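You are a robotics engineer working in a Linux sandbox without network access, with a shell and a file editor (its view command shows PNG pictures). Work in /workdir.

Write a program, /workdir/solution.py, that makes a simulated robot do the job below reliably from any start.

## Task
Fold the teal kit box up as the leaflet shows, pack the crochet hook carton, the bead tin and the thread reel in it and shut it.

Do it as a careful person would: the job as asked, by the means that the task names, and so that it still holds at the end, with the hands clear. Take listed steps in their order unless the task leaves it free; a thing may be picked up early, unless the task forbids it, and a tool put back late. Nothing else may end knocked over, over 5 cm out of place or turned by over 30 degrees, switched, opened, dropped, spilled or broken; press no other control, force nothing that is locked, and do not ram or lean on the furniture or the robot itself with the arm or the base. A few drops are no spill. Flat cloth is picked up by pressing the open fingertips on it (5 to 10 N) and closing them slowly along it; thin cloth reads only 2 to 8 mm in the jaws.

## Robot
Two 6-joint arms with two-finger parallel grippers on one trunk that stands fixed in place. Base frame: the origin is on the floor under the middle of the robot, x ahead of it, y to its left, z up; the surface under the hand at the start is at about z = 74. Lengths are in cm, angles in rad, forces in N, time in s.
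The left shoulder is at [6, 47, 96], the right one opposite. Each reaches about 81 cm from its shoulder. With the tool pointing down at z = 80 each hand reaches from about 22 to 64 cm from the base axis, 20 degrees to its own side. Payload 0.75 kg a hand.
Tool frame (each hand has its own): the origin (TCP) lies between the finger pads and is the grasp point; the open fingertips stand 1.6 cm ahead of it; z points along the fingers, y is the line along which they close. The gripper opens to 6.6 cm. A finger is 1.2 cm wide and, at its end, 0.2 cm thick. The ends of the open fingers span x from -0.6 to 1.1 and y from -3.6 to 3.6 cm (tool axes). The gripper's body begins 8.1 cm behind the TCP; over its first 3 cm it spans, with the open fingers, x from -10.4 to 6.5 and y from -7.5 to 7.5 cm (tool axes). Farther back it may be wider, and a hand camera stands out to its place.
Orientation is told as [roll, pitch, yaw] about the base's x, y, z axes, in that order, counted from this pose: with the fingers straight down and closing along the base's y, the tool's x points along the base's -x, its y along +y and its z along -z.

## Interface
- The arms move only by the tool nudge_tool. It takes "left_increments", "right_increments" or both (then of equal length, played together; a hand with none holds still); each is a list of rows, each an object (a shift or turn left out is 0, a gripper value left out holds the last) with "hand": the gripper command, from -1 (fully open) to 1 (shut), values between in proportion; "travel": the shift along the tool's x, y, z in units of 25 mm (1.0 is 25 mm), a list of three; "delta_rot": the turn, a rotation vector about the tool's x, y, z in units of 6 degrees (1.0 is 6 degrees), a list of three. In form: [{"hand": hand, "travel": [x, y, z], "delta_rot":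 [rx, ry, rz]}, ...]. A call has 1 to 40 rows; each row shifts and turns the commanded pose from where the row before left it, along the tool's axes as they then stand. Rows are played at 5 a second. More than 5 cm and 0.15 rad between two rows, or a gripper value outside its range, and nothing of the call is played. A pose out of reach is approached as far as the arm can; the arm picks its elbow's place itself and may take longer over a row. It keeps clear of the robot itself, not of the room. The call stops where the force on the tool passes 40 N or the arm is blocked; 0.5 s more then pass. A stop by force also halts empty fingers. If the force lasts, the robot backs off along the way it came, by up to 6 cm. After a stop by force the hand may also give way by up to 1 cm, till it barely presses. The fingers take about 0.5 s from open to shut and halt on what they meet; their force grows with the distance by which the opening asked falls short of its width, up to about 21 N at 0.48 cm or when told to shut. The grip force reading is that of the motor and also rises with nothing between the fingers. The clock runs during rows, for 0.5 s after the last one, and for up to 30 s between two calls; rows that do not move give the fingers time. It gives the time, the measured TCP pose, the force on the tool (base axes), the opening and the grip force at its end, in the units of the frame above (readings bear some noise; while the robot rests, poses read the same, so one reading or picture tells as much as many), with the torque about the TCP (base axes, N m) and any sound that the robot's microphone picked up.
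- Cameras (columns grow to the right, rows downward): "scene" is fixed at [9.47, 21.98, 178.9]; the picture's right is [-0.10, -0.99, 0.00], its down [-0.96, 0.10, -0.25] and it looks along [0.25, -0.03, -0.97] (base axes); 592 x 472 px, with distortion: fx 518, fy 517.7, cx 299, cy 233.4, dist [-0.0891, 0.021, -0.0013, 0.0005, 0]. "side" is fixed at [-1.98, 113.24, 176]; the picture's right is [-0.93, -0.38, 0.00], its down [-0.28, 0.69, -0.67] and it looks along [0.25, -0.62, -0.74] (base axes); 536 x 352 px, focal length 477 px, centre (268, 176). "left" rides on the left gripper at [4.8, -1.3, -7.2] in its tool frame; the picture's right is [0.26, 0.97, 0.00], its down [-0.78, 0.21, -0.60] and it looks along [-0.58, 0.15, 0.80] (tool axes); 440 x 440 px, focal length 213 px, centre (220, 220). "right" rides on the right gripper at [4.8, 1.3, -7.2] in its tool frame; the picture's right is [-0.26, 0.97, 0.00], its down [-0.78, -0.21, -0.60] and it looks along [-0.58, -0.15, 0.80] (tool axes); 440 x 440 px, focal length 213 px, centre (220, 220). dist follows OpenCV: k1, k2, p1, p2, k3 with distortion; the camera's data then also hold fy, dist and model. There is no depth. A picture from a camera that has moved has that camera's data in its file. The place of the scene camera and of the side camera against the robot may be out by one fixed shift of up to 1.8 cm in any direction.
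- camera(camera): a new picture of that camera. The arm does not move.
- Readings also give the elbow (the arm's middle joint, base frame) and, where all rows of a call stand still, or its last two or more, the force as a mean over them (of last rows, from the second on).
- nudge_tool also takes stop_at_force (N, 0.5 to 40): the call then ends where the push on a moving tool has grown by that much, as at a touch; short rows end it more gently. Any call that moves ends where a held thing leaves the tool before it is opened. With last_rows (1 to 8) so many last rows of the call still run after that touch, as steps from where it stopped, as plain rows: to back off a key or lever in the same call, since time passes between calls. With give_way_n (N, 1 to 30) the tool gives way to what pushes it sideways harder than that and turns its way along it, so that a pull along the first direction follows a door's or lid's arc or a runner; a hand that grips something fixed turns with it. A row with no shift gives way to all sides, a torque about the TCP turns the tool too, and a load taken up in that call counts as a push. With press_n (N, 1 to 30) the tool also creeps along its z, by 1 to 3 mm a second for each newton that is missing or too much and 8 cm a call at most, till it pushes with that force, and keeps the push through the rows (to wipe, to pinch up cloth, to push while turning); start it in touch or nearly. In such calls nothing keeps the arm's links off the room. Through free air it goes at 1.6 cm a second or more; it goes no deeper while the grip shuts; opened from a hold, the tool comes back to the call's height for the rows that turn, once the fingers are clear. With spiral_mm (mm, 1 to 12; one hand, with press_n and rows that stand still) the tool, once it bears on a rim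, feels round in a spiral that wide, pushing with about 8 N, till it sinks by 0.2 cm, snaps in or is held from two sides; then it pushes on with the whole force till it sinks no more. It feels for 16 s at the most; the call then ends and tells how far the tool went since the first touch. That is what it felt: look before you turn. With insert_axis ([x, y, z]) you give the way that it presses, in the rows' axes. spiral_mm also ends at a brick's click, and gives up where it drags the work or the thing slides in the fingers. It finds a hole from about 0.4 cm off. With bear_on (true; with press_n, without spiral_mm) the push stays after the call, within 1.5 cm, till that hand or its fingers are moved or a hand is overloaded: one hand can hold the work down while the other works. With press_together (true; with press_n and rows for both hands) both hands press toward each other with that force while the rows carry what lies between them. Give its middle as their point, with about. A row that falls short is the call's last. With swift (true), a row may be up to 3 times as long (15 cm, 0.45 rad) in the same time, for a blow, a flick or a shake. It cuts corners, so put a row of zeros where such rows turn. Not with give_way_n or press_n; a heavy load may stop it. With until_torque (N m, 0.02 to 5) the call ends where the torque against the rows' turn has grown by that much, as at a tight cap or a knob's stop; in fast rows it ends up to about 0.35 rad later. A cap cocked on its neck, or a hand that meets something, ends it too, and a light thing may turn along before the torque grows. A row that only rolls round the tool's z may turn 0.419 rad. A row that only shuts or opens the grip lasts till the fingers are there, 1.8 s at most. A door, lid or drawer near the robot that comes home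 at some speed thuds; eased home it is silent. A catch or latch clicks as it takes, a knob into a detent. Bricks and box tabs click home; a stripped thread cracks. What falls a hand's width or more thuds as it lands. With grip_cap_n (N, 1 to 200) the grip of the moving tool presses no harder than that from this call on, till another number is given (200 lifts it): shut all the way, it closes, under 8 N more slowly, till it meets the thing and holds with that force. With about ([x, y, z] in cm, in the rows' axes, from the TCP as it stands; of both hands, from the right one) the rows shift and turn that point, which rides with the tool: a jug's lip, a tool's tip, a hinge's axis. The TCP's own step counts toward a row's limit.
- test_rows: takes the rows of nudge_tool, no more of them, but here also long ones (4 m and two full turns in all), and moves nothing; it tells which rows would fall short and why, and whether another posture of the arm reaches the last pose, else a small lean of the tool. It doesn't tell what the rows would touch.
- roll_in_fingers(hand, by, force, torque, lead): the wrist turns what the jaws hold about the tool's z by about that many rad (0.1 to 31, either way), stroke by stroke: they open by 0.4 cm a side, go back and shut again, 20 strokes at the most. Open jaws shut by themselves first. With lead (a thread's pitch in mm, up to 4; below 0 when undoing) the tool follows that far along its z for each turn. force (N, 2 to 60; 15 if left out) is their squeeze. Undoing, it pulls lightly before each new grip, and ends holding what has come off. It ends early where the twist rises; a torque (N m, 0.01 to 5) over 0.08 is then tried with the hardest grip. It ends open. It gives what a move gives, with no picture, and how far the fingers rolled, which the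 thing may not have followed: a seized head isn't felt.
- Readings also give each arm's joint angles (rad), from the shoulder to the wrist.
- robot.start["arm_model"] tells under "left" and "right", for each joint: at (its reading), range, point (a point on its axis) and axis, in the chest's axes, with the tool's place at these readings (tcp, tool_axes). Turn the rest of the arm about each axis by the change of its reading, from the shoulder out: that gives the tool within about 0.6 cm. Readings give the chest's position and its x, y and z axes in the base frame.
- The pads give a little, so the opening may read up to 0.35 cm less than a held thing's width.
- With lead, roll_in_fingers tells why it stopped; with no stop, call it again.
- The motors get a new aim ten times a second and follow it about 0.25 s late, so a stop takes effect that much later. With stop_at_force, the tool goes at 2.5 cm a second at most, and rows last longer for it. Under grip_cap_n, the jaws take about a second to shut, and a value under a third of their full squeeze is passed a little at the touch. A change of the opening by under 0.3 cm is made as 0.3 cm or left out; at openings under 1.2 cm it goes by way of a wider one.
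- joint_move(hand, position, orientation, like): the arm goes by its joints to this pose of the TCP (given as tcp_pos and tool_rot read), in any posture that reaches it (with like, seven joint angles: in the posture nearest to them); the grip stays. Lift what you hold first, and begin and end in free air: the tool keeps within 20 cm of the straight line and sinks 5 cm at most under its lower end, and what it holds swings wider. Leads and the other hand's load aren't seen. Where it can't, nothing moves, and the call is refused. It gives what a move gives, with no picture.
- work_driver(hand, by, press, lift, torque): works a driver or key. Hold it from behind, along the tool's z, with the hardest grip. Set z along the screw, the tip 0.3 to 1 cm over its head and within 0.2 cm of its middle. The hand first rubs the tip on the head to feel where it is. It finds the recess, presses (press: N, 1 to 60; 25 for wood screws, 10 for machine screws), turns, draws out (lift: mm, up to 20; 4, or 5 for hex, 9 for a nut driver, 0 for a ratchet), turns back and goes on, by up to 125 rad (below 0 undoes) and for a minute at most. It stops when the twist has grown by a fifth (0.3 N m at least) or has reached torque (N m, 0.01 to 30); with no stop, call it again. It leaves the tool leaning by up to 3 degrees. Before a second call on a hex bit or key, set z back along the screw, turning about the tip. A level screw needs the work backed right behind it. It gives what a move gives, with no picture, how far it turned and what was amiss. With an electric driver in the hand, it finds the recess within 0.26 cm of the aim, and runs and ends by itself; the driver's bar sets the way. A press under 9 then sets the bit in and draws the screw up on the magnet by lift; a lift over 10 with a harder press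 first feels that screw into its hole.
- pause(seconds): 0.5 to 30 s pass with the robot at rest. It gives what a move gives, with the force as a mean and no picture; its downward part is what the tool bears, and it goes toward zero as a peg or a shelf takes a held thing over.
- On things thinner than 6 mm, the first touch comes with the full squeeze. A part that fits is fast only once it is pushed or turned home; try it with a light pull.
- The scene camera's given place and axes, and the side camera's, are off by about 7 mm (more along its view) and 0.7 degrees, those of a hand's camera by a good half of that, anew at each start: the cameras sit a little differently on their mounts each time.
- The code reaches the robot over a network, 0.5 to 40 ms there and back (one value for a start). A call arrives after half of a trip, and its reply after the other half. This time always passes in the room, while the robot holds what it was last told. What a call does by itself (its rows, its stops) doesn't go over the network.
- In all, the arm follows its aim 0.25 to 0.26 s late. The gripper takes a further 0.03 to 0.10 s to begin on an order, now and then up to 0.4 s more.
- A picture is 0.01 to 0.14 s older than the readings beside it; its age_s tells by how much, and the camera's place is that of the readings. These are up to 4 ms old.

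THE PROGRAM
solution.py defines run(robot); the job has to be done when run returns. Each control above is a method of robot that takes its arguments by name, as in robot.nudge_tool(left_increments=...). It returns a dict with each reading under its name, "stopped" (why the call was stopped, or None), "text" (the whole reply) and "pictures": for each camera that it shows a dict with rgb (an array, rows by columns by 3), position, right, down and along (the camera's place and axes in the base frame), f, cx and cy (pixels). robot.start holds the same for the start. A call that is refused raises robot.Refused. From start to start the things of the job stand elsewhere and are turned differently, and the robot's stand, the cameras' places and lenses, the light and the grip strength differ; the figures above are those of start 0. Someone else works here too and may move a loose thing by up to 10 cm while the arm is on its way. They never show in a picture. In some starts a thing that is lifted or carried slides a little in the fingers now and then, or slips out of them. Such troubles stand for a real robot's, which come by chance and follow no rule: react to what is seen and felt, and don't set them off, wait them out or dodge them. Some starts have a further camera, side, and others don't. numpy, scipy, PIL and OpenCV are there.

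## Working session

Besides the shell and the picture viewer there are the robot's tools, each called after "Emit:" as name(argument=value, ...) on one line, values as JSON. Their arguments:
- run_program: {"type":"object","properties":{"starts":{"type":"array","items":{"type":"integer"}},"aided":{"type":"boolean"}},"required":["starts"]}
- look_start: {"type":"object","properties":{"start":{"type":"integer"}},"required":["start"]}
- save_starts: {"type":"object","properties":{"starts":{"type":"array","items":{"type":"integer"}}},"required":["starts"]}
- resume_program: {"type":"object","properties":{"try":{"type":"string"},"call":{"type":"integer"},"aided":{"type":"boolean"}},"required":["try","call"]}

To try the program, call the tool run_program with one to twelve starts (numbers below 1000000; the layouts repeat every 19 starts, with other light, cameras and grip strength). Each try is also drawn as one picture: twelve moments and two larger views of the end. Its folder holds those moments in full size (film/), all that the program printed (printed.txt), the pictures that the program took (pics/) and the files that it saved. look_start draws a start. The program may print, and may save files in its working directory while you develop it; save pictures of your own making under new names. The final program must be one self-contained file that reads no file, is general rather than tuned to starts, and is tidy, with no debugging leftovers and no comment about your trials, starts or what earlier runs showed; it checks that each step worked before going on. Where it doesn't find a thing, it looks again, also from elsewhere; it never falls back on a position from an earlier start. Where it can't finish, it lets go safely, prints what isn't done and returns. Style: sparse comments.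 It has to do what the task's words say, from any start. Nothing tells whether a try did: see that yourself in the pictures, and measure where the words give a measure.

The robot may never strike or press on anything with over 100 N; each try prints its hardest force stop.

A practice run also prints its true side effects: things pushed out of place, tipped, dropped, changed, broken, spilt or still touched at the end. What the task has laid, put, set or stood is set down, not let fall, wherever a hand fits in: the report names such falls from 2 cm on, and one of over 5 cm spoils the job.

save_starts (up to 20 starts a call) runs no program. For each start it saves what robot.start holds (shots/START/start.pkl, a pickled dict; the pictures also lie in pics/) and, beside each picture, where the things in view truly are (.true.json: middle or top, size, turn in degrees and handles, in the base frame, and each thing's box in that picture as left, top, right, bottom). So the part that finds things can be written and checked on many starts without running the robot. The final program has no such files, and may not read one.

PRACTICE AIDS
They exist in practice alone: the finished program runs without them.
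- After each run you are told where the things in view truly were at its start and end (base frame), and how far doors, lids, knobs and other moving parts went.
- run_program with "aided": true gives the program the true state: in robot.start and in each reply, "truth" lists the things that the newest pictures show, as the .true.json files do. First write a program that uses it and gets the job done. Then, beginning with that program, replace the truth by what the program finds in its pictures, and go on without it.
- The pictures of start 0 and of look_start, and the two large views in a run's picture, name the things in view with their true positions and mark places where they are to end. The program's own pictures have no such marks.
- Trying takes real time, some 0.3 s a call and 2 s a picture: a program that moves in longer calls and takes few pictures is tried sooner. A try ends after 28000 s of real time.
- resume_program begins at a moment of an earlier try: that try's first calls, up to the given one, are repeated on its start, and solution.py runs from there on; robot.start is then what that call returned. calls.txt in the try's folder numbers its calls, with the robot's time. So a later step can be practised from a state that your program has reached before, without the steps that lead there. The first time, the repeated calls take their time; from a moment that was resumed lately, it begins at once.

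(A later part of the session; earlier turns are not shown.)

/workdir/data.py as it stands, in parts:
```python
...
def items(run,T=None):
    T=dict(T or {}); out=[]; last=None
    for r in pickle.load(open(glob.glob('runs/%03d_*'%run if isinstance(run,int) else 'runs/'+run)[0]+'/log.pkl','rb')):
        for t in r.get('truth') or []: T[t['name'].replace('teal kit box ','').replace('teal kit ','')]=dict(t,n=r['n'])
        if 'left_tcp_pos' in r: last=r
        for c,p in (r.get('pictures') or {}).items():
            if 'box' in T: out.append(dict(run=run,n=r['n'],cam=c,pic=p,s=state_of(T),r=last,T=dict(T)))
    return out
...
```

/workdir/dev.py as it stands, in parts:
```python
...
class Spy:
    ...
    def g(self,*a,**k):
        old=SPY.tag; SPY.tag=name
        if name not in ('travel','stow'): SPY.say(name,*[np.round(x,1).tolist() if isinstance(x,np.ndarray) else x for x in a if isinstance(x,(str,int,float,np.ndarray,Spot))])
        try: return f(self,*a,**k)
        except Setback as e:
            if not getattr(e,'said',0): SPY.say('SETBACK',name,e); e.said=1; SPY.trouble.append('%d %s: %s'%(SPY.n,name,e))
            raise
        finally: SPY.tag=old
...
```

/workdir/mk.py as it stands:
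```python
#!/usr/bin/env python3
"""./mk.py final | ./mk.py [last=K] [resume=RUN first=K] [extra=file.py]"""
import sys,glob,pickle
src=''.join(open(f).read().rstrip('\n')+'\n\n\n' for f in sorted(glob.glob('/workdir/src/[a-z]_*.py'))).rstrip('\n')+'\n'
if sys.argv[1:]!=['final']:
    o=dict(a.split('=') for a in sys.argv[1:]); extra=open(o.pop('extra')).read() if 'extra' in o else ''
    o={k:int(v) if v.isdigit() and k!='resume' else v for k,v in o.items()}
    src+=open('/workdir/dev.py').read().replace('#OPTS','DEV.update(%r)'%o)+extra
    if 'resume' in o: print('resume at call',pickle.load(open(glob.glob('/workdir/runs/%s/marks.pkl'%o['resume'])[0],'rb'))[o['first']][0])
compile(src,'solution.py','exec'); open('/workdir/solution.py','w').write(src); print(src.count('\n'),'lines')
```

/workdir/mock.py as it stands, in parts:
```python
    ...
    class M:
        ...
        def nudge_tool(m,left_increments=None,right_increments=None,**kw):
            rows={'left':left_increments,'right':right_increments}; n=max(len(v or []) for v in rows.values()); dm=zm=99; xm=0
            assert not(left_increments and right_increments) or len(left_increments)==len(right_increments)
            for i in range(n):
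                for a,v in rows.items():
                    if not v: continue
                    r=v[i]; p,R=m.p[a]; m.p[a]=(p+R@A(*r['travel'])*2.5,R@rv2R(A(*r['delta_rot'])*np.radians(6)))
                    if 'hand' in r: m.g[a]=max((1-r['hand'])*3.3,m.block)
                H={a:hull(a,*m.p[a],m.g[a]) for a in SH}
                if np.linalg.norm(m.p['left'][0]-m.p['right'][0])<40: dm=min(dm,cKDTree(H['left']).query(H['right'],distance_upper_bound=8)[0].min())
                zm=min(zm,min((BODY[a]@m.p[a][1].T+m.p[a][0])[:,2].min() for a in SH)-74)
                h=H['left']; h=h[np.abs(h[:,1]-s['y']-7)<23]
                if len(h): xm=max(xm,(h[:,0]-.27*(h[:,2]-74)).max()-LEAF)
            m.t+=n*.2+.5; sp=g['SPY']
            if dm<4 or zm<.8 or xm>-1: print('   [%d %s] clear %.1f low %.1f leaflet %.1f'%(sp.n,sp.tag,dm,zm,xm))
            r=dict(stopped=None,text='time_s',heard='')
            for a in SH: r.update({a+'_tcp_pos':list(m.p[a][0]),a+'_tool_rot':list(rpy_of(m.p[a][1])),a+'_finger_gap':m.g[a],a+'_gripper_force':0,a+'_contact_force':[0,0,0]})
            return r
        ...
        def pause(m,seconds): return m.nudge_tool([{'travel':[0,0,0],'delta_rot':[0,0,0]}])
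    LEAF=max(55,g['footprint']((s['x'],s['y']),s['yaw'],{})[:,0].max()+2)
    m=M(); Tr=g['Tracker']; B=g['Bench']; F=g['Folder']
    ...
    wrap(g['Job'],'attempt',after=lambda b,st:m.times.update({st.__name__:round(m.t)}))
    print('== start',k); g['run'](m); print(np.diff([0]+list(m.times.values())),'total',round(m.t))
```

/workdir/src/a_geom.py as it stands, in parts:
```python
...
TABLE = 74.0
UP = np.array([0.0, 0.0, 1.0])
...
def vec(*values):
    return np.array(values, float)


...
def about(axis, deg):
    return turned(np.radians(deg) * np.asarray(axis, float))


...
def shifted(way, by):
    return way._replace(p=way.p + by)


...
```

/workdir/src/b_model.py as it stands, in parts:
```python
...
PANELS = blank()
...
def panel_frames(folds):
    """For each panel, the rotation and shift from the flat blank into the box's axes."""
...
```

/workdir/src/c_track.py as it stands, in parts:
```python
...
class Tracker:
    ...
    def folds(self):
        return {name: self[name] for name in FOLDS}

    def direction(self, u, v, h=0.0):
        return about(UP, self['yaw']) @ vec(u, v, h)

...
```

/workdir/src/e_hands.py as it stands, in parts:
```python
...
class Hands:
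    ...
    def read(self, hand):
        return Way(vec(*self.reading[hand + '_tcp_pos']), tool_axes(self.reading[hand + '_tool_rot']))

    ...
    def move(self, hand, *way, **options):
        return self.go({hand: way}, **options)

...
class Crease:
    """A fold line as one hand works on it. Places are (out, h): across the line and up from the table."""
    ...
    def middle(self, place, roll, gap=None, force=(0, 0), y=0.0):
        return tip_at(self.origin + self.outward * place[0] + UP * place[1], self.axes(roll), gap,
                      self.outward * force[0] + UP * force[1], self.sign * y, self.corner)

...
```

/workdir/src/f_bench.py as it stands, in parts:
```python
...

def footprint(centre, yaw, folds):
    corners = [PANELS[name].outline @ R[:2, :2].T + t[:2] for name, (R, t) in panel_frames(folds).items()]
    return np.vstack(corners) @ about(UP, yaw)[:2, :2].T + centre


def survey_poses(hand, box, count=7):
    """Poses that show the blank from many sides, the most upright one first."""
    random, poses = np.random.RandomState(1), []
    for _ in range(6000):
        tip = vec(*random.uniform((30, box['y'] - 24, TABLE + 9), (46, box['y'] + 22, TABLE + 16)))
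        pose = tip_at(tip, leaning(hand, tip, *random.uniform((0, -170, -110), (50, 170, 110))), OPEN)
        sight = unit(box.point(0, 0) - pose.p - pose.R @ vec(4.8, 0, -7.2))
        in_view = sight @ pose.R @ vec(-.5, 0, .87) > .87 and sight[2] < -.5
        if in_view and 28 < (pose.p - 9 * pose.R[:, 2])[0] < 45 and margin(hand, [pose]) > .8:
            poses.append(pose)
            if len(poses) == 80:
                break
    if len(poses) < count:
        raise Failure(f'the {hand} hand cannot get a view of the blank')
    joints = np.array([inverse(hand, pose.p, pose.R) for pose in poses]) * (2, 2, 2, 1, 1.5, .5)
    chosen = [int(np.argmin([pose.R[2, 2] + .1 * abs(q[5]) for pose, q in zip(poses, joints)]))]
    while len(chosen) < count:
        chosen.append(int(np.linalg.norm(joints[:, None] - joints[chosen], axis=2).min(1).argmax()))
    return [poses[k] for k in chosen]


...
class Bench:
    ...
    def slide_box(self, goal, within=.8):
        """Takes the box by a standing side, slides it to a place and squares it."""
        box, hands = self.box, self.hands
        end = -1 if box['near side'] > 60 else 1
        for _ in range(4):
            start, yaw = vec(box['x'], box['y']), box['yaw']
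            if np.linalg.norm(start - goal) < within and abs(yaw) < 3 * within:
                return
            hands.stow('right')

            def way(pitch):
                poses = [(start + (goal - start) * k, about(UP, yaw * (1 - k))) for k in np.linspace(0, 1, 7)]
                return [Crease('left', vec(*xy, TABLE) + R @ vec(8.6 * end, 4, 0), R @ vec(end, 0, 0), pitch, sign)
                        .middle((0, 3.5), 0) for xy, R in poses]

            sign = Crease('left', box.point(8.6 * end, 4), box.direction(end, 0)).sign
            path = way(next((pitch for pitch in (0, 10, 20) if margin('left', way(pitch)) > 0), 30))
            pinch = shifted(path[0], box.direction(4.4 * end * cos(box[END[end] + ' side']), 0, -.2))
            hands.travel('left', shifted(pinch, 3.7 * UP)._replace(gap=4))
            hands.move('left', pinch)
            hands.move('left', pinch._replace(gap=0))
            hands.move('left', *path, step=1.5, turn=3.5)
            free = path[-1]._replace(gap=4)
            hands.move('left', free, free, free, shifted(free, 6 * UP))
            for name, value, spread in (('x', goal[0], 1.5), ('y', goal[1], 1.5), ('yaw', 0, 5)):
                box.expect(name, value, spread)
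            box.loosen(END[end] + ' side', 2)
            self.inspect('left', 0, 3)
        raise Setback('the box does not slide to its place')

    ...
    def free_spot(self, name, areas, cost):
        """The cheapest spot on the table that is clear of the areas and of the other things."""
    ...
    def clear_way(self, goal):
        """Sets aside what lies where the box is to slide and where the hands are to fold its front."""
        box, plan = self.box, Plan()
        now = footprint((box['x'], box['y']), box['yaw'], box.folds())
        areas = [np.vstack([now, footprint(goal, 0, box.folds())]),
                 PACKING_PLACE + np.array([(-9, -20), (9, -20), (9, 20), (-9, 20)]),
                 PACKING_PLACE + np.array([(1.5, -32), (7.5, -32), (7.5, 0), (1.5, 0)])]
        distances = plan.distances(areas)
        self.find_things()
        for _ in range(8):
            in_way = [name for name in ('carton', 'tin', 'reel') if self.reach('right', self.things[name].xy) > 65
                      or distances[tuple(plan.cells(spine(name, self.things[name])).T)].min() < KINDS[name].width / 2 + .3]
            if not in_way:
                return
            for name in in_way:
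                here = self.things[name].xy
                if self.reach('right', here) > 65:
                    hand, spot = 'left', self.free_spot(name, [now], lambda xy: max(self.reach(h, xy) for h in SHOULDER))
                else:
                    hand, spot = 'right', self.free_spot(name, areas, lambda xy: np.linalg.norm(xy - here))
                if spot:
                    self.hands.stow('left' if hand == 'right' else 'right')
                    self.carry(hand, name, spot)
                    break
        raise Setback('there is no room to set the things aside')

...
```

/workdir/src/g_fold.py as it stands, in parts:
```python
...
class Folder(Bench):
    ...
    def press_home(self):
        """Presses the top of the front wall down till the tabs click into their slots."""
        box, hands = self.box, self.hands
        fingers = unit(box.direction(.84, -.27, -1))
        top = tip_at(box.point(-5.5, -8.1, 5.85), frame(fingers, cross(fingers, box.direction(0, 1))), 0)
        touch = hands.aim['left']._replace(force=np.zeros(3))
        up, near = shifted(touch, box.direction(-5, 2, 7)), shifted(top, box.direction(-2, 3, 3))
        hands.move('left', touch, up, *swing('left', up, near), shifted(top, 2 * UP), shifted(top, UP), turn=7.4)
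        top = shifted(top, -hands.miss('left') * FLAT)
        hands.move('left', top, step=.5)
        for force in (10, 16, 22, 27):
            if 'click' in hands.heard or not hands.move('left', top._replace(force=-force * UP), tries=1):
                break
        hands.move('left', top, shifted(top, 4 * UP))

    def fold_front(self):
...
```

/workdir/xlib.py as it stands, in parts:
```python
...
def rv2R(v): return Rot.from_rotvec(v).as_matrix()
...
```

```bash
cd /workdir; python3 - <<'E'
s=open('src/f_bench.py').read()
a=s.index("def footprint"); b=s.index("def survey_poses")
s=s[:a]+'''def glide(box, goal):
    """The box's centre and turn along a slide that ends square at the goal."""
    start = vec(box['x'], box['y'])
    return [(vec(*start + (goal - start) * k, TABLE), about(UP, box['yaw'] * (1 - k))) for k in np.linspace(0, 1, 7)]


def footprints(box, poses):
    """For each panel, its corners over the table in all of the box's poses."""
    corners = [PANELS[name].outline @ R[:, :2].T + t for name, (R, t) in panel_frames(box.folds()).items()]
    return [np.vstack([points @ R.T + centre for centre, R in poses])[:, :2] for points in corners]


'''+s[b:]
s=s.replace('''            start, yaw = vec(box['x'], box['y']), box['yaw']
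            if np.linalg.norm(start - goal) < within and abs(yaw) < 3 * within:''','''            if np.linalg.norm((box['x'], box['y']) - goal) < within and abs(box['yaw']) < 3 * within:''')
s=s.replace('''                poses = [(start + (goal - start) * k, about(UP, yaw * (1 - k))) for k in np.linspace(0, 1, 7)]
                return [Crease('left', vec(*xy, TABLE) + R @ vec(8.6 * end, 4, 0), R @ vec(end, 0, 0), pitch, sign)
                        .middle((0, 3.5), 0) for xy, R in poses]''','''                return [Crease('left', centre + R @ vec(8.6 * end, 4, 0), R @ vec(end, 0, 0), pitch, sign).middle((0, 3.5), 0)
                        for centre, R in glide(box, goal)]''')
s=s.replace('''        now = footprint((box['x'], box['y']), box['yaw'], box.folds())
        areas = [np.vstack([now, footprint(goal, 0, box.folds())]),
''','''        now = footprints(box, glide(box, goal)[:1])
        areas = [*footprints(box, glide(box, goal)),
''').replace("self.free_spot(name, [now],","self.free_spot(name, now,")
open('src/f_bench.py','w').write(s)
s=open('src/g_fold.py').read()
s=s.replace("        hands.move('left', top, shifted(top, 4 * UP))\n","        hands.move('left', top, shifted(top, 1.5 * UP), shifted(top, box.direction(-5, 7, 3)))\n")
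open('src/g_fold.py','w').write(s)
s=open('mock.py').read()
s=s.replace("dm=zm=99; xm=0","dm=zm=99; xm=-99").replace("LEAF=max(55,g['footprint']((s['x'],s['y']),s['yaw'],{})[:,0].max()+2)","LEAF=max(55,(np.vstack([p.outline for p in g['PANELS'].values()])@rv2R([0,0,np.radians(s['yaw'])])[:2,:2].T)[:,0].max()+s['x']+2)")
s=s.replace("if dm<4 or zm<.8 or xm>-1: print('   [%d %s] clear %.1f low %.1f leaflet %.1f'%(sp.n,sp.tag,dm,zm,xm))","if dm<3.3: print('[%d %s clear %.1f]'%(sp.n,sp.tag,dm),end='')\n            if zm<.6: print('[%d %s low %.1f]'%(sp.n,sp.tag,zm),end='')\n            if xm>0: print('[%d %s leaflet %.1f]'%(sp.n,sp.tag,xm),end='')")
s=s.replace("; print(np.diff([0]+list(m.times.values())),'total',round(m.t))","")
open('mock.py','w').write(s)
E
./mk.py; python3 mock.py $(seq 0 18) 2>&1 | grep -v '^$' | sed 's/0@0.*calls/calls/' | tr '\n' ' ' | sed 's/==/\n/g' | cut -c1-330; rm -f log.pkl marks.pkl trace.txt
```

```text
1584 lines

 start 0 [285 lever_up leaflet 0.1]calls 423 5s 
 start 1 [275 lever_up leaflet 0.1]calls 413 4s 
 start 2 [70 lever_up low 0.1][71 lever_up low -0.5][72 lever_up low -0.8][73 lever_up low -0.4][80 lever_up low -0.4][81 lever_up low -0.8][82 lever_up low -0.4][90 lever_up low 0.3][91 lever_up low -0.3][92  low -0.3][100 lever_up low 0.3][101 lever_up low -0.3][102  low -0.3][110 lever_up low 0.3][111 lever_up low -0.3]Stoppe
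 start 3 calls 414 4s 
 start 4 calls 414 5s 
 start 5 [71 lever_up low 0.1][72 lever_up low -0.5][73 lever_up low -0.8][74 lever_up low -0.4][81 lever_up low -0.4][82 lever_up low -0.8][83 lever_up low -0.4][91 lever_up low 0.3][92 lever_up low -0.3][93 lever_up low -0.8][94 lever_up low -0.4]calls 406 4s 
 start 6 calls 414 4s 
 start 7 calls 403 4s 
 start 8 calls 412 4s 
 start 9 calls 425 5s 
 start 10 calls 414 4s 
 start 11 calls 404 4s 
 start 12 calls 414 4s 
 start 13 calls 404 4s 
 start 14 [267 lever_up leaflet 0.1]calls 405 4s 
 start 15 calls 415 4s 
 start 16 [90 lever_up low 0.1][91 lever_up low -0.5][92 lever_up low -0.8][93 lever_up low -0.4][100 lever_up low -0.4][101 lever_up low -0.8][102 lever_up low -0.4][110 lever_up low 0.3][111 lever_up low -0.3][112 lever_up low -0.8][113 lever_up low -0.4]calls 425 5s 
 start 17 [279 lever_up leaflet 0.1]calls 417 5s 
 start 18 calls 413 4s 
```

```bash
cd /workdir && ls && wc -l src/*.py dev.py mk.py && cat src/a_geom.py
```

```text
core.py
data.py
dev.py
dry.py
mk.py
mk.sh
mock.py
montage.py
old
pics
pm.py
prim.py
rect.py
rl.py
runs
shots
solution.py
src
start0
t_a.py
t_b.py
t_c.py
t_cal1.py
t_cal2.py
t_d.py
t_d2.py
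t_fit1.py
t_tip.py
t_top.py
top.py
tr.py
v
vis.py
xlib.py
  162 src/a_geom.py
  170 src/b_model.py
  193 src/c_track.py
   69 src/d_items.py
  188 src/e_hands.py
  252 src/f_bench.py
  377 src/g_fold.py
   87 src/h_job.py
   82 dev.py
   10 mk.py
 1590 total
"""Folds the teal kit box, packs the carton, the tin and the reel in it and shuts it.

Lengths are in cm, forces in N, joint angles in rad and all other angles in degrees.
Box axes: u runs from the near side to the far side, v from the front wall to the lid, h up from the table.
"""
import re
from collections import namedtuple

import cv2
import numpy as np
from scipy.spatial.transform import Rotation

TABLE = 74.0
UP = np.array([0.0, 0.0, 1.0])
FLAT = np.array([1.0, 1.0, 0.0])


class Setback(Exception):
    """A step did not go as planned and may be tried again."""


class Failure(Exception):
    """The job cannot be finished."""


def vec(*values):
    return np.array(values, float)


def unit(v):
    return np.asarray(v, float) / np.linalg.norm(v)


def cos(deg):
    return np.cos(np.radians(deg))


def sin(deg):
    return np.sin(np.radians(deg))


def polar(deg):
    return vec(cos(deg), sin(deg))


def wrap(rad):
    return (rad + np.pi) % (2 * np.pi) - np.pi


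def cross(a, b):
    return vec(a[1] * b[2] - a[2] * b[1], a[2] * b[0] - a[0] * b[2], a[0] * b[1] - a[1] * b[0])


def turned(rotvec):
    return cv2.Rodrigues(np.asarray(rotvec, float))[0]


def turn_of(R):
    return Rotation.from_matrix(R).as_rotvec()


def about(axis, deg):
    return turned(np.radians(deg) * np.asarray(axis, float))


def frame(z, y):
    z = unit(z)
    y = unit(y - z * (y @ z))
    return np.column_stack([cross(y, z), y, z])


# ---------------------------------------------------------------- arm kinematics

SHOULDER = {'left': vec(6, 47, 96), 'right': vec(6, -47, 96)}
UPPER_ARM, FOREARM, TOOL, ELBOW_CRANK = 30.594, 30.0, 20.0, np.arctan2(6, 30)
STIFFNESS = vec(90, 265, 227, 12, 37, 10)
OPEN = 6.6


def forearm_axes(waist, slope):
    out = vec(np.cos(waist), np.sin(waist), 0)
    side = vec(-out[1], out[0], 0)
    along = out * np.cos(slope) + UP * np.sin(slope)
    return out, side, along, cross(side, along)


def forward(hand, q):
    lift = np.pi / 2 - q[1] - ELBOW_CRANK
    out, side, along, down = forearm_axes(q[0], lift - q[2])
    wrist = SHOULDER[hand] + UPPER_ARM * (out * np.cos(lift) + UP * np.sin(lift)) + FOREARM * along
    z = along * np.cos(q[4]) + np.sin(q[4]) * (down * np.cos(q[3]) + side * np.sin(q[3]))
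    hinge = unit(cross(along, z))
    return wrist + TOOL * z, frame(z, hinge * np.cos(q[5]) + cross(z, hinge) * np.sin(q[5]))


def inverse(hand, p, R):
    """Joint angles for a TCP pose, or None beyond the arm's length."""
    z, y = R[:, 2], R[:, 1]
    w = p - TOOL * z - SHOULDER[hand]
    d = np.linalg.norm(w)
    if not 5 < d < UPPER_ARM + FOREARM - .05:
        return None
    waist = np.arctan2(w[1], w[0])
    lift = np.arcsin(w[2] / d) + np.arccos((UPPER_ARM ** 2 + d * d - FOREARM ** 2) / (2 * UPPER_ARM * d))
    elbow = np.arccos((d * d - UPPER_ARM ** 2 - FOREARM ** 2) / (2 * UPPER_ARM * FOREARM))
    _, side, along, down = forearm_axes(waist, lift - elbow)
    hinge = unit(cross(along, z))
    return vec(waist, np.pi / 2 - lift - ELBOW_CRANK, elbow, np.arctan2(z @ side, z @ down),
               np.arccos(np.clip(z @ along, -1, 1)), np.arctan2(cross(hinge, y) @ z, hinge @ y))


def margin(hand, way):
    """How far the poses keep from the arm's limits, roughly in cm; below 0 they come close to one."""
    worst = 9.0
    for p, R, *_ in way:
        q = inverse(hand, p, R)
        if q is None:
            return -9.0
        reach = np.linalg.norm(p - TOOL * R[:, 2] - SHOULDER[hand])
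        worst = min(worst, 57.3 - reach, 10 * (q[4] - .3), 10 * (2.05 - q[4]), 10 * (2.85 - abs(q[5])),
                    20 * (1.14 - q[1]))
    return worst


def friction_band(q):
    """Least and most by which weight and friction leave each joint off its command."""
    lift = np.pi / 2 - q[1] - ELBOW_CRANK
    slope = lift - q[2]
    hand = np.cos(slope) * np.cos(q[4]) + np.sin(slope) * np.sin(q[4]) * np.cos(q[3])
    shoulder = np.cos(lift) + .6 * np.cos(slope) + .15 * hand
    elbow = np.cos(slope) + .25 * hand
    return (vec(-.002, -.0267 + .0136 * shoulder, -.0173 + .0105 * elbow, -.004, -.0055, -.004),
            vec(.004, -.0007 + .0257 * shoulder, .0032 + .0063 * elbow, .004, .0047, .004))


def wind_up(hand, q, force):
    """By how much to command each joint too far so that the tool pushes with this force."""
    if not force.any():
        return np.zeros(6)
    p = forward(hand, q)[0]
    return vec(*[(forward(hand, q + d)[0] - p) @ force * 100 for d in np.eye(6) * 1e-4]) / STIFFNESS


# A waypoint: TCP pose, jaw opening (None keeps it) and the force to push with.
Way = namedtuple('Way', 'p R gap force', defaults=(None, np.zeros(3)))


def tip_at(point, R, gap=None, force=0, y=0.0, x=.25):
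    """The waypoint that brings the point (x, y) of the fingertips' plane to a place."""
    return Way(point - R @ vec(x, y, 1.6), R, gap, force + np.zeros(3))


def shifted(way, by):
    return way._replace(p=way.p + by)


def leaning(hand, point, lean, spin=0, bearing=0):
    """A tool orientation whose fingers point away from the shoulder by the angle lean."""
    out = about(UP, bearing) @ unit((point - SHOULDER[hand]) * FLAT)
    return frame(out * sin(lean) - UP * cos(lean), cross(UP, out)) @ about(UP, spin)
```

```bash
cd /workdir && cat src/b_model.py
```

```text
# ---------------------------------------------------------------- the blank and how it looks

CARD = .15
Panel = namedtuple('Panel', 'parent hinge outward outline')


def blank():
    def panel(parent, hinge, outward, outline):
        return Panel(parent, vec(*hinge, 0), vec(*outward, 0), np.array(outline, float))

    def strip(parent, start, half):
        return panel(parent, (0, start), (0, np.sign(start)), half + [(-u, v) for u, v in half[::-1]])

    panels = {'base': strip(None, 0, [(8.6, -8.45), (8.6, 8.45)]),
              'front': strip('base', -8.45, [(8.6, -13.86), (8.6, -8.45)]),
              'top': strip('front', -13.86, [(8.6, -14.35), (8.6, -13.86)]),
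              'inner': strip('top', -14.35, [(8.2, -19.6), (8.2, -14.35)]),
              'back': strip('base', 8.45, [(8.6, 8.45), (8.6, 13.85)]),
              'lid': strip('back', 13.85, [(8.25, 13.85), (8.25, 30.1)]),
              'flap': strip('lid', 30.1, [(7.8, 30.1), (7.8, 33), (6.6, 34.75)])}
    side = [(8.6, -8.22), (14, -8.22), (14, 8.22), (8.6, 8.22)]
    ear = [(8.75, 8.22), (14, 8.22), (14, 12.9), (12.8, 14.1), (8.75, 14.1)]
    wing = [(8.25, 14.3), (9.55, 14.75), (10.95, 15.85), (12.05, 17.55), (12.95, 19.75), (12.95, 28.15), (8.25, 29.7)]
    for s, name in ((-1, 'near'), (1, 'far')):
        panels[name + ' side'] = panel('base', (8.6 * s, 0), (s, 0), np.array(side) * (s, 1))
        panels[name + ' wing'] = panel('lid', (8.25 * s, 0), (s, 0), np.array(wing) * (s, 1))
        for t, end in ((-1, ' front ear'), (1, ' back ear')):
            panels[name + end] = panel(name + ' side', (0, 8.22 * t), (0, t), np.array(ear) * (s, t))
    return panels


PANELS = blank()
FOLDS = [name for name in PANELS if name != 'base']


def cut_edges(name):
    """The free edges of a panel in short pieces: start, end and outward normal."""
    outline = PANELS[name].outline
    neighbours = [np.float32(p.outline) for n, p in PANELS.items() if n == PANELS[name].parent or p.parent == name]
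    pieces = []
    for p, q in zip(outline, np.roll(outline, -1, 0)):
        normal = unit([q[1] - p[1], p[0] - q[0]])
        normal *= np.sign(normal @ (p - outline.mean(0)))
        ends = np.linspace(p, q, int(np.linalg.norm(q - p) / 1.5) + 2)
        for a, b in zip(ends, ends[1:]):
            beyond = tuple(map(float, (a + b) / 2 + .03 * normal))
            if all(cv2.pointPolygonTest(other, beyond, False) <= 0 for other in neighbours):
                pieces.append([a, b, normal])
    return np.array(pieces).reshape(-1, 3, 2)


EDGES = {name: cut_edges(name) for name in PANELS}


def panel_frames(folds):
    """For each panel, the rotation and shift from the flat blank into the box's axes."""
    frames = {'base': (np.eye(3), vec(0, 0, .09))}
    for name in FOLDS:
        panel = PANELS[name]
        R, t = frames[panel.parent]
        S = about(cross(panel.outward, UP), folds.get(name, 0))
        frames[name] = R @ S, t + R @ (panel.hinge - S @ panel.hinge)
    return frames


def in_front(polygon, near=1.5):
    if polygon[:, 2].min() >= near:
        return polygon
    kept = []
    for p, q in zip(polygon, np.roll(polygon, -1, 0)):
        if p[2] >= near:
            kept.append(p)
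        if (p[2] >= near) != (q[2] >= near):
            kept.append(p + (q - p) * (near - p[2]) / (q[2] - p[2]))
    return np.array(kept)


def disc(size):
    return cv2.getStructuringElement(cv2.MORPH_ELLIPSE, (size, size))


def shrunk(image, k):
    return cv2.GaussianBlur(cv2.resize(image, None, fx=1 / k, fy=1 / k, interpolation=cv2.INTER_AREA), (0, 0), .9)


class Picture:
    """An undistorted picture, with where it is teal and where the robot does not hide the view."""

    def __init__(self, camera, data, joints=None, clear=1):
        self.camera, self.joints = camera, joints
        self.K = np.array([[data['f'], 0, data['cx'] - .5], [0, data.get('fy', data['f']), data['cy'] - .5], [0, 0, 1]])
        self.rgb = data['rgb'] if data.get('dist') is None else cv2.undistort(data['rgb'], self.K, vec(*data['dist']))
        self.place = vec(*data['position'])
        self.axes = np.array([data['right'], data['down'], data['along']], float)
        r, g, b = cv2.split(np.float32(self.rgb))
        self.teal = np.clip(((np.minimum(g, 1.15 * b) - r) / (g + r + 12) - .06) / .22, 0, 1)
        level = np.median(g[self.teal > .9]) if (self.teal > .9).sum() > 500 else 150
        dark = cv2.GaussianBlur(np.float32(self.rgb.max(2)), (0, 0), .8) < .42 * level
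        dark &= cv2.GaussianBlur(self.teal, (0, 0), 1) < .6
        dark = cv2.dilate(cv2.morphologyEx(np.uint8(dark), cv2.MORPH_OPEN, disc(7)), disc(7))
        self.known = (1 - np.float32(dark)) * clear

    def pixels(self, points):
        """Projects points given in the camera's axes."""
        return points[..., :2] / points[..., 2:] * np.diag(self.K)[:2] + self.K[:2, 2]

    def render(self, R, t, folds, fine=2):
        """Where the card would show teal if (R, t) led from the box's axes to the camera's."""
        height, width = self.teal.shape
        image = np.zeros((height * fine, width * fine), np.uint8)

        def corners(points):
            return np.int32(np.round(((self.pixels(points) + .5) * fine - .5) * 16))

        faces, cuts = [], []
        for name, (S, s) in panel_frames(folds).items():
            S, s = R @ S, R @ s + t
            half = S[:, 2] * CARD / 2
            face = PANELS[name].outline @ S[:, :2].T + s
            faces.append((face, S[:, 2]))
            shown = in_front(face - half * np.sign(half @ s))
            if len(shown):
                cv2.fillConvexPoly(image, corners(shown), 255, 8, 4)
            edges = EDGES[name] @ S[:, :2].T
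            a, b = edges[:, 0] + s, edges[:, 1] + s
            facing = ((edges[:, 2] * a).sum(1) < 0) & (np.minimum(a[:, 2], b[:, 2]) > 1.5)
            cuts.append(np.stack([a + half, b + half, b - half, a - half], 1)[facing])
        cuts = np.concatenate(cuts)
        middles, seen = cuts.mean(1), np.ones(len(cuts), bool)
        for face, normal in faces:
            part = (face[0] @ normal) / (middles @ normal + 1e-9)
            sides = np.cross(face, np.roll(face, -1, 0)) @ middles.T
            seen &= ~((part > 0) & ((1 - part) * middles[:, 2] > .05) & ((sides > 0).all(0) | (sides < 0).all(0)))
        for cut in corners(cuts[seen]):
            cv2.fillConvexPoly(image, cut, 0, 8, 4)
        return np.float32(cv2.resize(image, (width, height), interpolation=cv2.INTER_AREA)) / 255

    def misfit(self, model):
        """The share of the model that is not teal, and the share of its fringe that is."""
        inside = model * self.known
        core = np.uint8(model > .5)
        fringe = (cv2.dilate(core, disc(15)) - cv2.dilate(core, disc(5))) * self.known
        if inside.sum() < 1500:
            return 1.0, 1.0
        return (inside * (self.teal < .3)).sum() / inside.sum(), (fringe * (self.teal > .7)).sum() / (fringe.sum() + 1)


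class Plan:
    """A top view of the table as a raster."""

    def __init__(self, low=(10, -55), high=(80, 80), per_cm=2):
        self.low, self.per_cm = vec(*low), per_cm
        self.xy = np.stack(np.meshgrid(*[np.arange(a, b, 1 / per_cm) for a, b in zip(low, high)], indexing='ij'), -1)

    def of(self, picture, image, place, axes, height=0.0):
        points = (np.dstack([self.xy, np.full(self.xy.shape[:2], TABLE + height)]) - place) @ axes.T
        uv = np.float32(np.where(points[..., 2:] > 1, picture.pixels(points), -9))
        return cv2.remap(image, uv[..., 0], uv[..., 1], cv2.INTER_LINEAR)

    def cells(self, xy):
        return np.clip(np.int32(np.round((xy - self.low) * self.per_cm)), 0, np.array(self.xy.shape[:2]) - 1)

    def distances(self, areas):
        """How far each cell is from the nearest of the areas, each the hull of some points."""
        free = np.ones(self.xy.shape[:2], np.uint8)
        for area in areas:
            cv2.fillConvexPoly(free, cv2.convexHull(self.cells(area)[:, ::-1].copy()), 0)
        return cv2.distanceTransform(free, cv2.DIST_L2, 5) / self.per_cm
```

```bash
cd /workdir && cat src/c_track.py
```

```text
# ---------------------------------------------------------------- tracking the box and the arms' errors

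def descend(residual, z, precision, steps, weight, rounds):
    """Gauss-Newton on weight * |residual(z)|^2 + z' precision z. Returns z, its cost and the data's information."""
    r = residual(z)
    cost = weight * r @ r + z @ precision @ z
    for n in range(rounds):
        h = steps * (-1) ** n
        J = np.stack([residual(z + d) - r for d in np.diag(h)]) / h[:, None]
        information = weight * J @ J.T
        dz = -np.linalg.solve(information + precision, weight * J @ r + precision @ z)
        start = z
        for stride in (1, 2, 4):
            trial = start + stride * dz
            s = residual(trial)
            trial_cost = weight * s @ s + trial @ precision @ trial
            if trial_cost >= cost:
                break
            z, r, cost = trial, s, trial_cost
        if np.abs((z - start) / h).max() < .3:
            break
    return z, cost, information


class Tracker:
    """A Kalman filter over the box's pose, its folds, the joints' offsets and the cameras' mounts."""

    PLAY = vec(.1, .1, .1, .3, .25, .25, .06, .06, .06, .1, .1, .1)
    SPREADS = {'x': [9], 'y': [9], 'yaw': [30], **{name: [.05] for name in FOLDS},
               **{hand: [1.2, 1.2, 1.2, 3.5, 2.5, 2.5, .4, .4, .5, .3, .3, .3] for hand in SHOULDER}}

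    def __init__(self):
        ends = np.cumsum([len(s) for s in self.SPREADS.values()])
        self.index = {name: np.arange(end - len(s), end) for (name, s), end in zip(self.SPREADS.items(), ends)}
        self.mounts = {}
        self.restart((0, 0))

    def restart(self, centre):
        self.P = np.diag(np.concatenate(list(self.SPREADS.values())) ** 2.0)
        self.state = np.r_[centre, np.zeros(len(self.P) - 2)]

    def __getitem__(self, name):
        return float(self.state[self.index[name][0]])

    def spread(self, name):
        return float(np.sqrt(self.P[self.index[name][0], self.index[name][0]]))

    def expect(self, name, value, spread):
        i = self.index[name][0]
        self.state[i], self.P[i], self.P[:, i] = value, 0, 0
        self.P[i, i] = spread ** 2

    def loosen(self, name, spread):
        self.P[self.index[name], self.index[name]] += spread ** 2

    def jostle(self, shift=.5, turn=1.5):
        for name, spread in (('x', shift), ('y', shift), ('yaw', turn)):
            self.loosen(name, spread)

    def settle(self, camera):
        """Takes a camera's calibration as final."""
        self.P[self.index[camera]], self.P[:, self.index[camera]] = 0, 0

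    def offsets(self, hand):
        return np.radians(self.state[self.index[hand][:6]])

    def folds(self):
        return {name: self[name] for name in FOLDS}

    def direction(self, u, v, h=0.0):
        return about(UP, self['yaw']) @ vec(u, v, h)

    def point(self, u, v, h=0.0):
        return vec(self['x'], self['y'], TABLE) + self.direction(u, v, h)

    def eye(self, picture, state=None):
        """The camera's true place and axes."""
        if picture.joints is None:
            return picture.place, picture.axes
        error = (self.state if state is None else state)[self.index[picture.camera]]
        p, R = forward(picture.camera, picture.joints + np.radians(error[:6]))
        place, axes = self.mounts[picture.camera]
        return p + R @ (place + error[6:9]), turned(np.radians(error[9:])) @ axes @ R.T

    def sight(self, picture, state):
        """Rotation and shift from the box's axes to the camera's."""
        place, axes = self.eye(picture, state)
        return axes @ about(UP, state[2]), axes @ (vec(state[0], state[1], TABLE) - place)

    def fit_fingertips(self, hand, pictures):
        """Corrects a hand camera's mount by where it sees the open fingertips."""
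        gray = np.float32(np.percentile([p.rgb.max(2) for p in pictures], 70, axis=0))
        rows = self.index[hand][6:]

        def pixel(point, error):
            place, axes = self.mounts[hand]
            return pictures[0].pixels(turned(np.radians(error[3:])) @ axes @ (point - place - error[:3]))

        for side in (-1, 1):
            tip, error = vec(.25, 3.46 * side, 1.6), self.state[rows]
            expected = pixel(tip, error)
            along = unit(expected - pixel(vec(.25, 3.9 * side, -.5), error))
            corner = np.int32(expected) - 45
            patch = cv2.resize(gray[corner[1]:corner[1] + 90, corner[0]:corner[0] + 90], None, fx=3, fy=3)
            dark, light = np.percentile(patch, [8, 60])
            _, labels, stats, _ = cv2.connectedComponentsWithStats(np.uint8(patch <= dark + .4 * (light - dark)))
            finger = (np.argwhere(labels == 1 + stats[1:, 4].argmax())[:, ::-1] + .5) / 3 - .5 + corner
            seen = np.mean([finger[(finger @ about(UP, a)[:2, :2] @ along).argmax()] for a in (-42, 42)], 0)
            H = np.zeros((2, len(self.state)))
            H[:, rows] = np.column_stack([pixel(tip, error + d) - expected for d in np.eye(6) * .01]) / .01
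            inverse_spread = np.linalg.inv(H @ self.P @ H.T + np.eye(2))
            if (seen - expected) @ inverse_spread @ (seen - expected) < 16:
                gain = self.P @ H.T @ inverse_spread
                self.state += gain @ (seen - expected)
                self.P -= gain @ H @ self.P

    def observe(self, picture, guesses=({},)):
        """Fits the box to a picture, starting from each guess at its folds. Returns whether it fitted."""
        loose = [name for name in FOLDS if self.spread(name) > .8]
        folds = self.folds()
        R0, t0 = self.sight(picture, self.state)
        pivot = vec(0, 0, np.clip(t0[2], 12, 200))

        def coordinates(state):
            R, t = self.sight(picture, state)
            S = R @ R0.T
            return np.r_[t - pivot - S @ (t0 - pivot), np.degrees(turn_of(S)),
                         [state[self.index[name][0]] - folds[name] for name in loose]]

        def model(z, fine):
            S = turned(np.radians(z[3:6]))
            angles = {**folds, **{name: folds[name] + d for name, d in zip(loose, z[6:])}}
            return picture.render(S @ R0, S @ (t0 - pivot) + pivot + z[:3], angles, fine)

        def improve(z, k, rounds):
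            def residual(y):
                return shrunk((model(y, 2 if k < 4 else 1) - picture.teal) * picture.known, k).ravel()

            cm = .6 * pivot[2] / picture.K[0, 0]
            steps = k * np.r_[cm, cm, 2 * cm, 5 * cm, 5 * cm, 3 * cm, [10 * cm] * len(loose)]
            return descend(residual, z, precision, steps, k ** 2.5 / 16, rounds)

        def linearised(state):
            here = coordinates(state)
            H = np.column_stack([coordinates(state + d) - here for d in np.eye(len(state)) * .01]) / .01
            play = H[:, self.index[picture.camera]] * self.PLAY
            return here, H, H @ self.P @ H.T + play @ play.T

        prior = linearised(self.state)[2]
        precision = np.linalg.inv(prior)
        blur = 4 * np.sqrt(prior[0, 0] + prior[1, 1]) * picture.K[0, 0] / pivot[2]
        levels = [k for k in (32, 16) if 3 * k < blur] + [8, 4]
        trials = []
        for guess in guesses:
            z = np.r_[np.zeros(6), [guess.get(name, folds[name]) - folds[name] for name in loose]]
            for k in levels:
                z, cost, _ = improve(z, k, 5)
            trials.append((cost, z))
        z, _, information = improve(min(trials, key=lambda trial: trial[0])[1], 2, 5)
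        missing, surplus = picture.misfit(model(z, 1))
        self.quality = missing, surplus, z @ precision @ z
        if missing > .2 or surplus > .15 or z @ precision @ z > 45:
            return False
        state = self.state
        for _ in range(3):
            here, H, prior = linearised(state)
            gain, precision = self.P @ H.T, np.linalg.inv(prior)
            state = self.state + gain @ precision @ (z - here + H @ (state - self.state))
        self.state = state
        self.P -= gain @ (precision - precision @ np.linalg.inv(precision + information) @ precision) @ gain.T
        self.P = (self.P + self.P.T) / 2
        return True

    def search(self, picture, turns):
        """Moves the estimate to where the box's outline, turned by one of the turns, matches a picture best."""
        plan = Plan()
        eye = self.eye(picture)
        found = plan.of(picture, (1.4 * picture.teal - .4) * picture.known, *eye)
        shape = plan.of(picture, picture.render(*self.sight(picture, self.state), self.folds()), *eye)
        centre = ((vec(self['x'], self['y']) - plan.low) * plan.per_cm)[::-1]
        best = None
        for turn in turns:
            warp = cv2.getRotationMatrix2D(tuple(centre), turn, 1)
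            warp[:, 2] += 80 - centre
            score = cv2.filter2D(found, -1, cv2.warpAffine(shape, warp, (161, 161)), borderType=cv2.BORDER_CONSTANT)
            if best is None or score.max() > best[0]:
                best = score.max(), plan.xy[np.unravel_index(score.argmax(), score.shape)], turn
        _, (x, y), turn = best
        self.expect('x', x, 2)
        self.expect('y', y, 2)
        self.expect('yaw', self['yaw'] + turn, 4)
```

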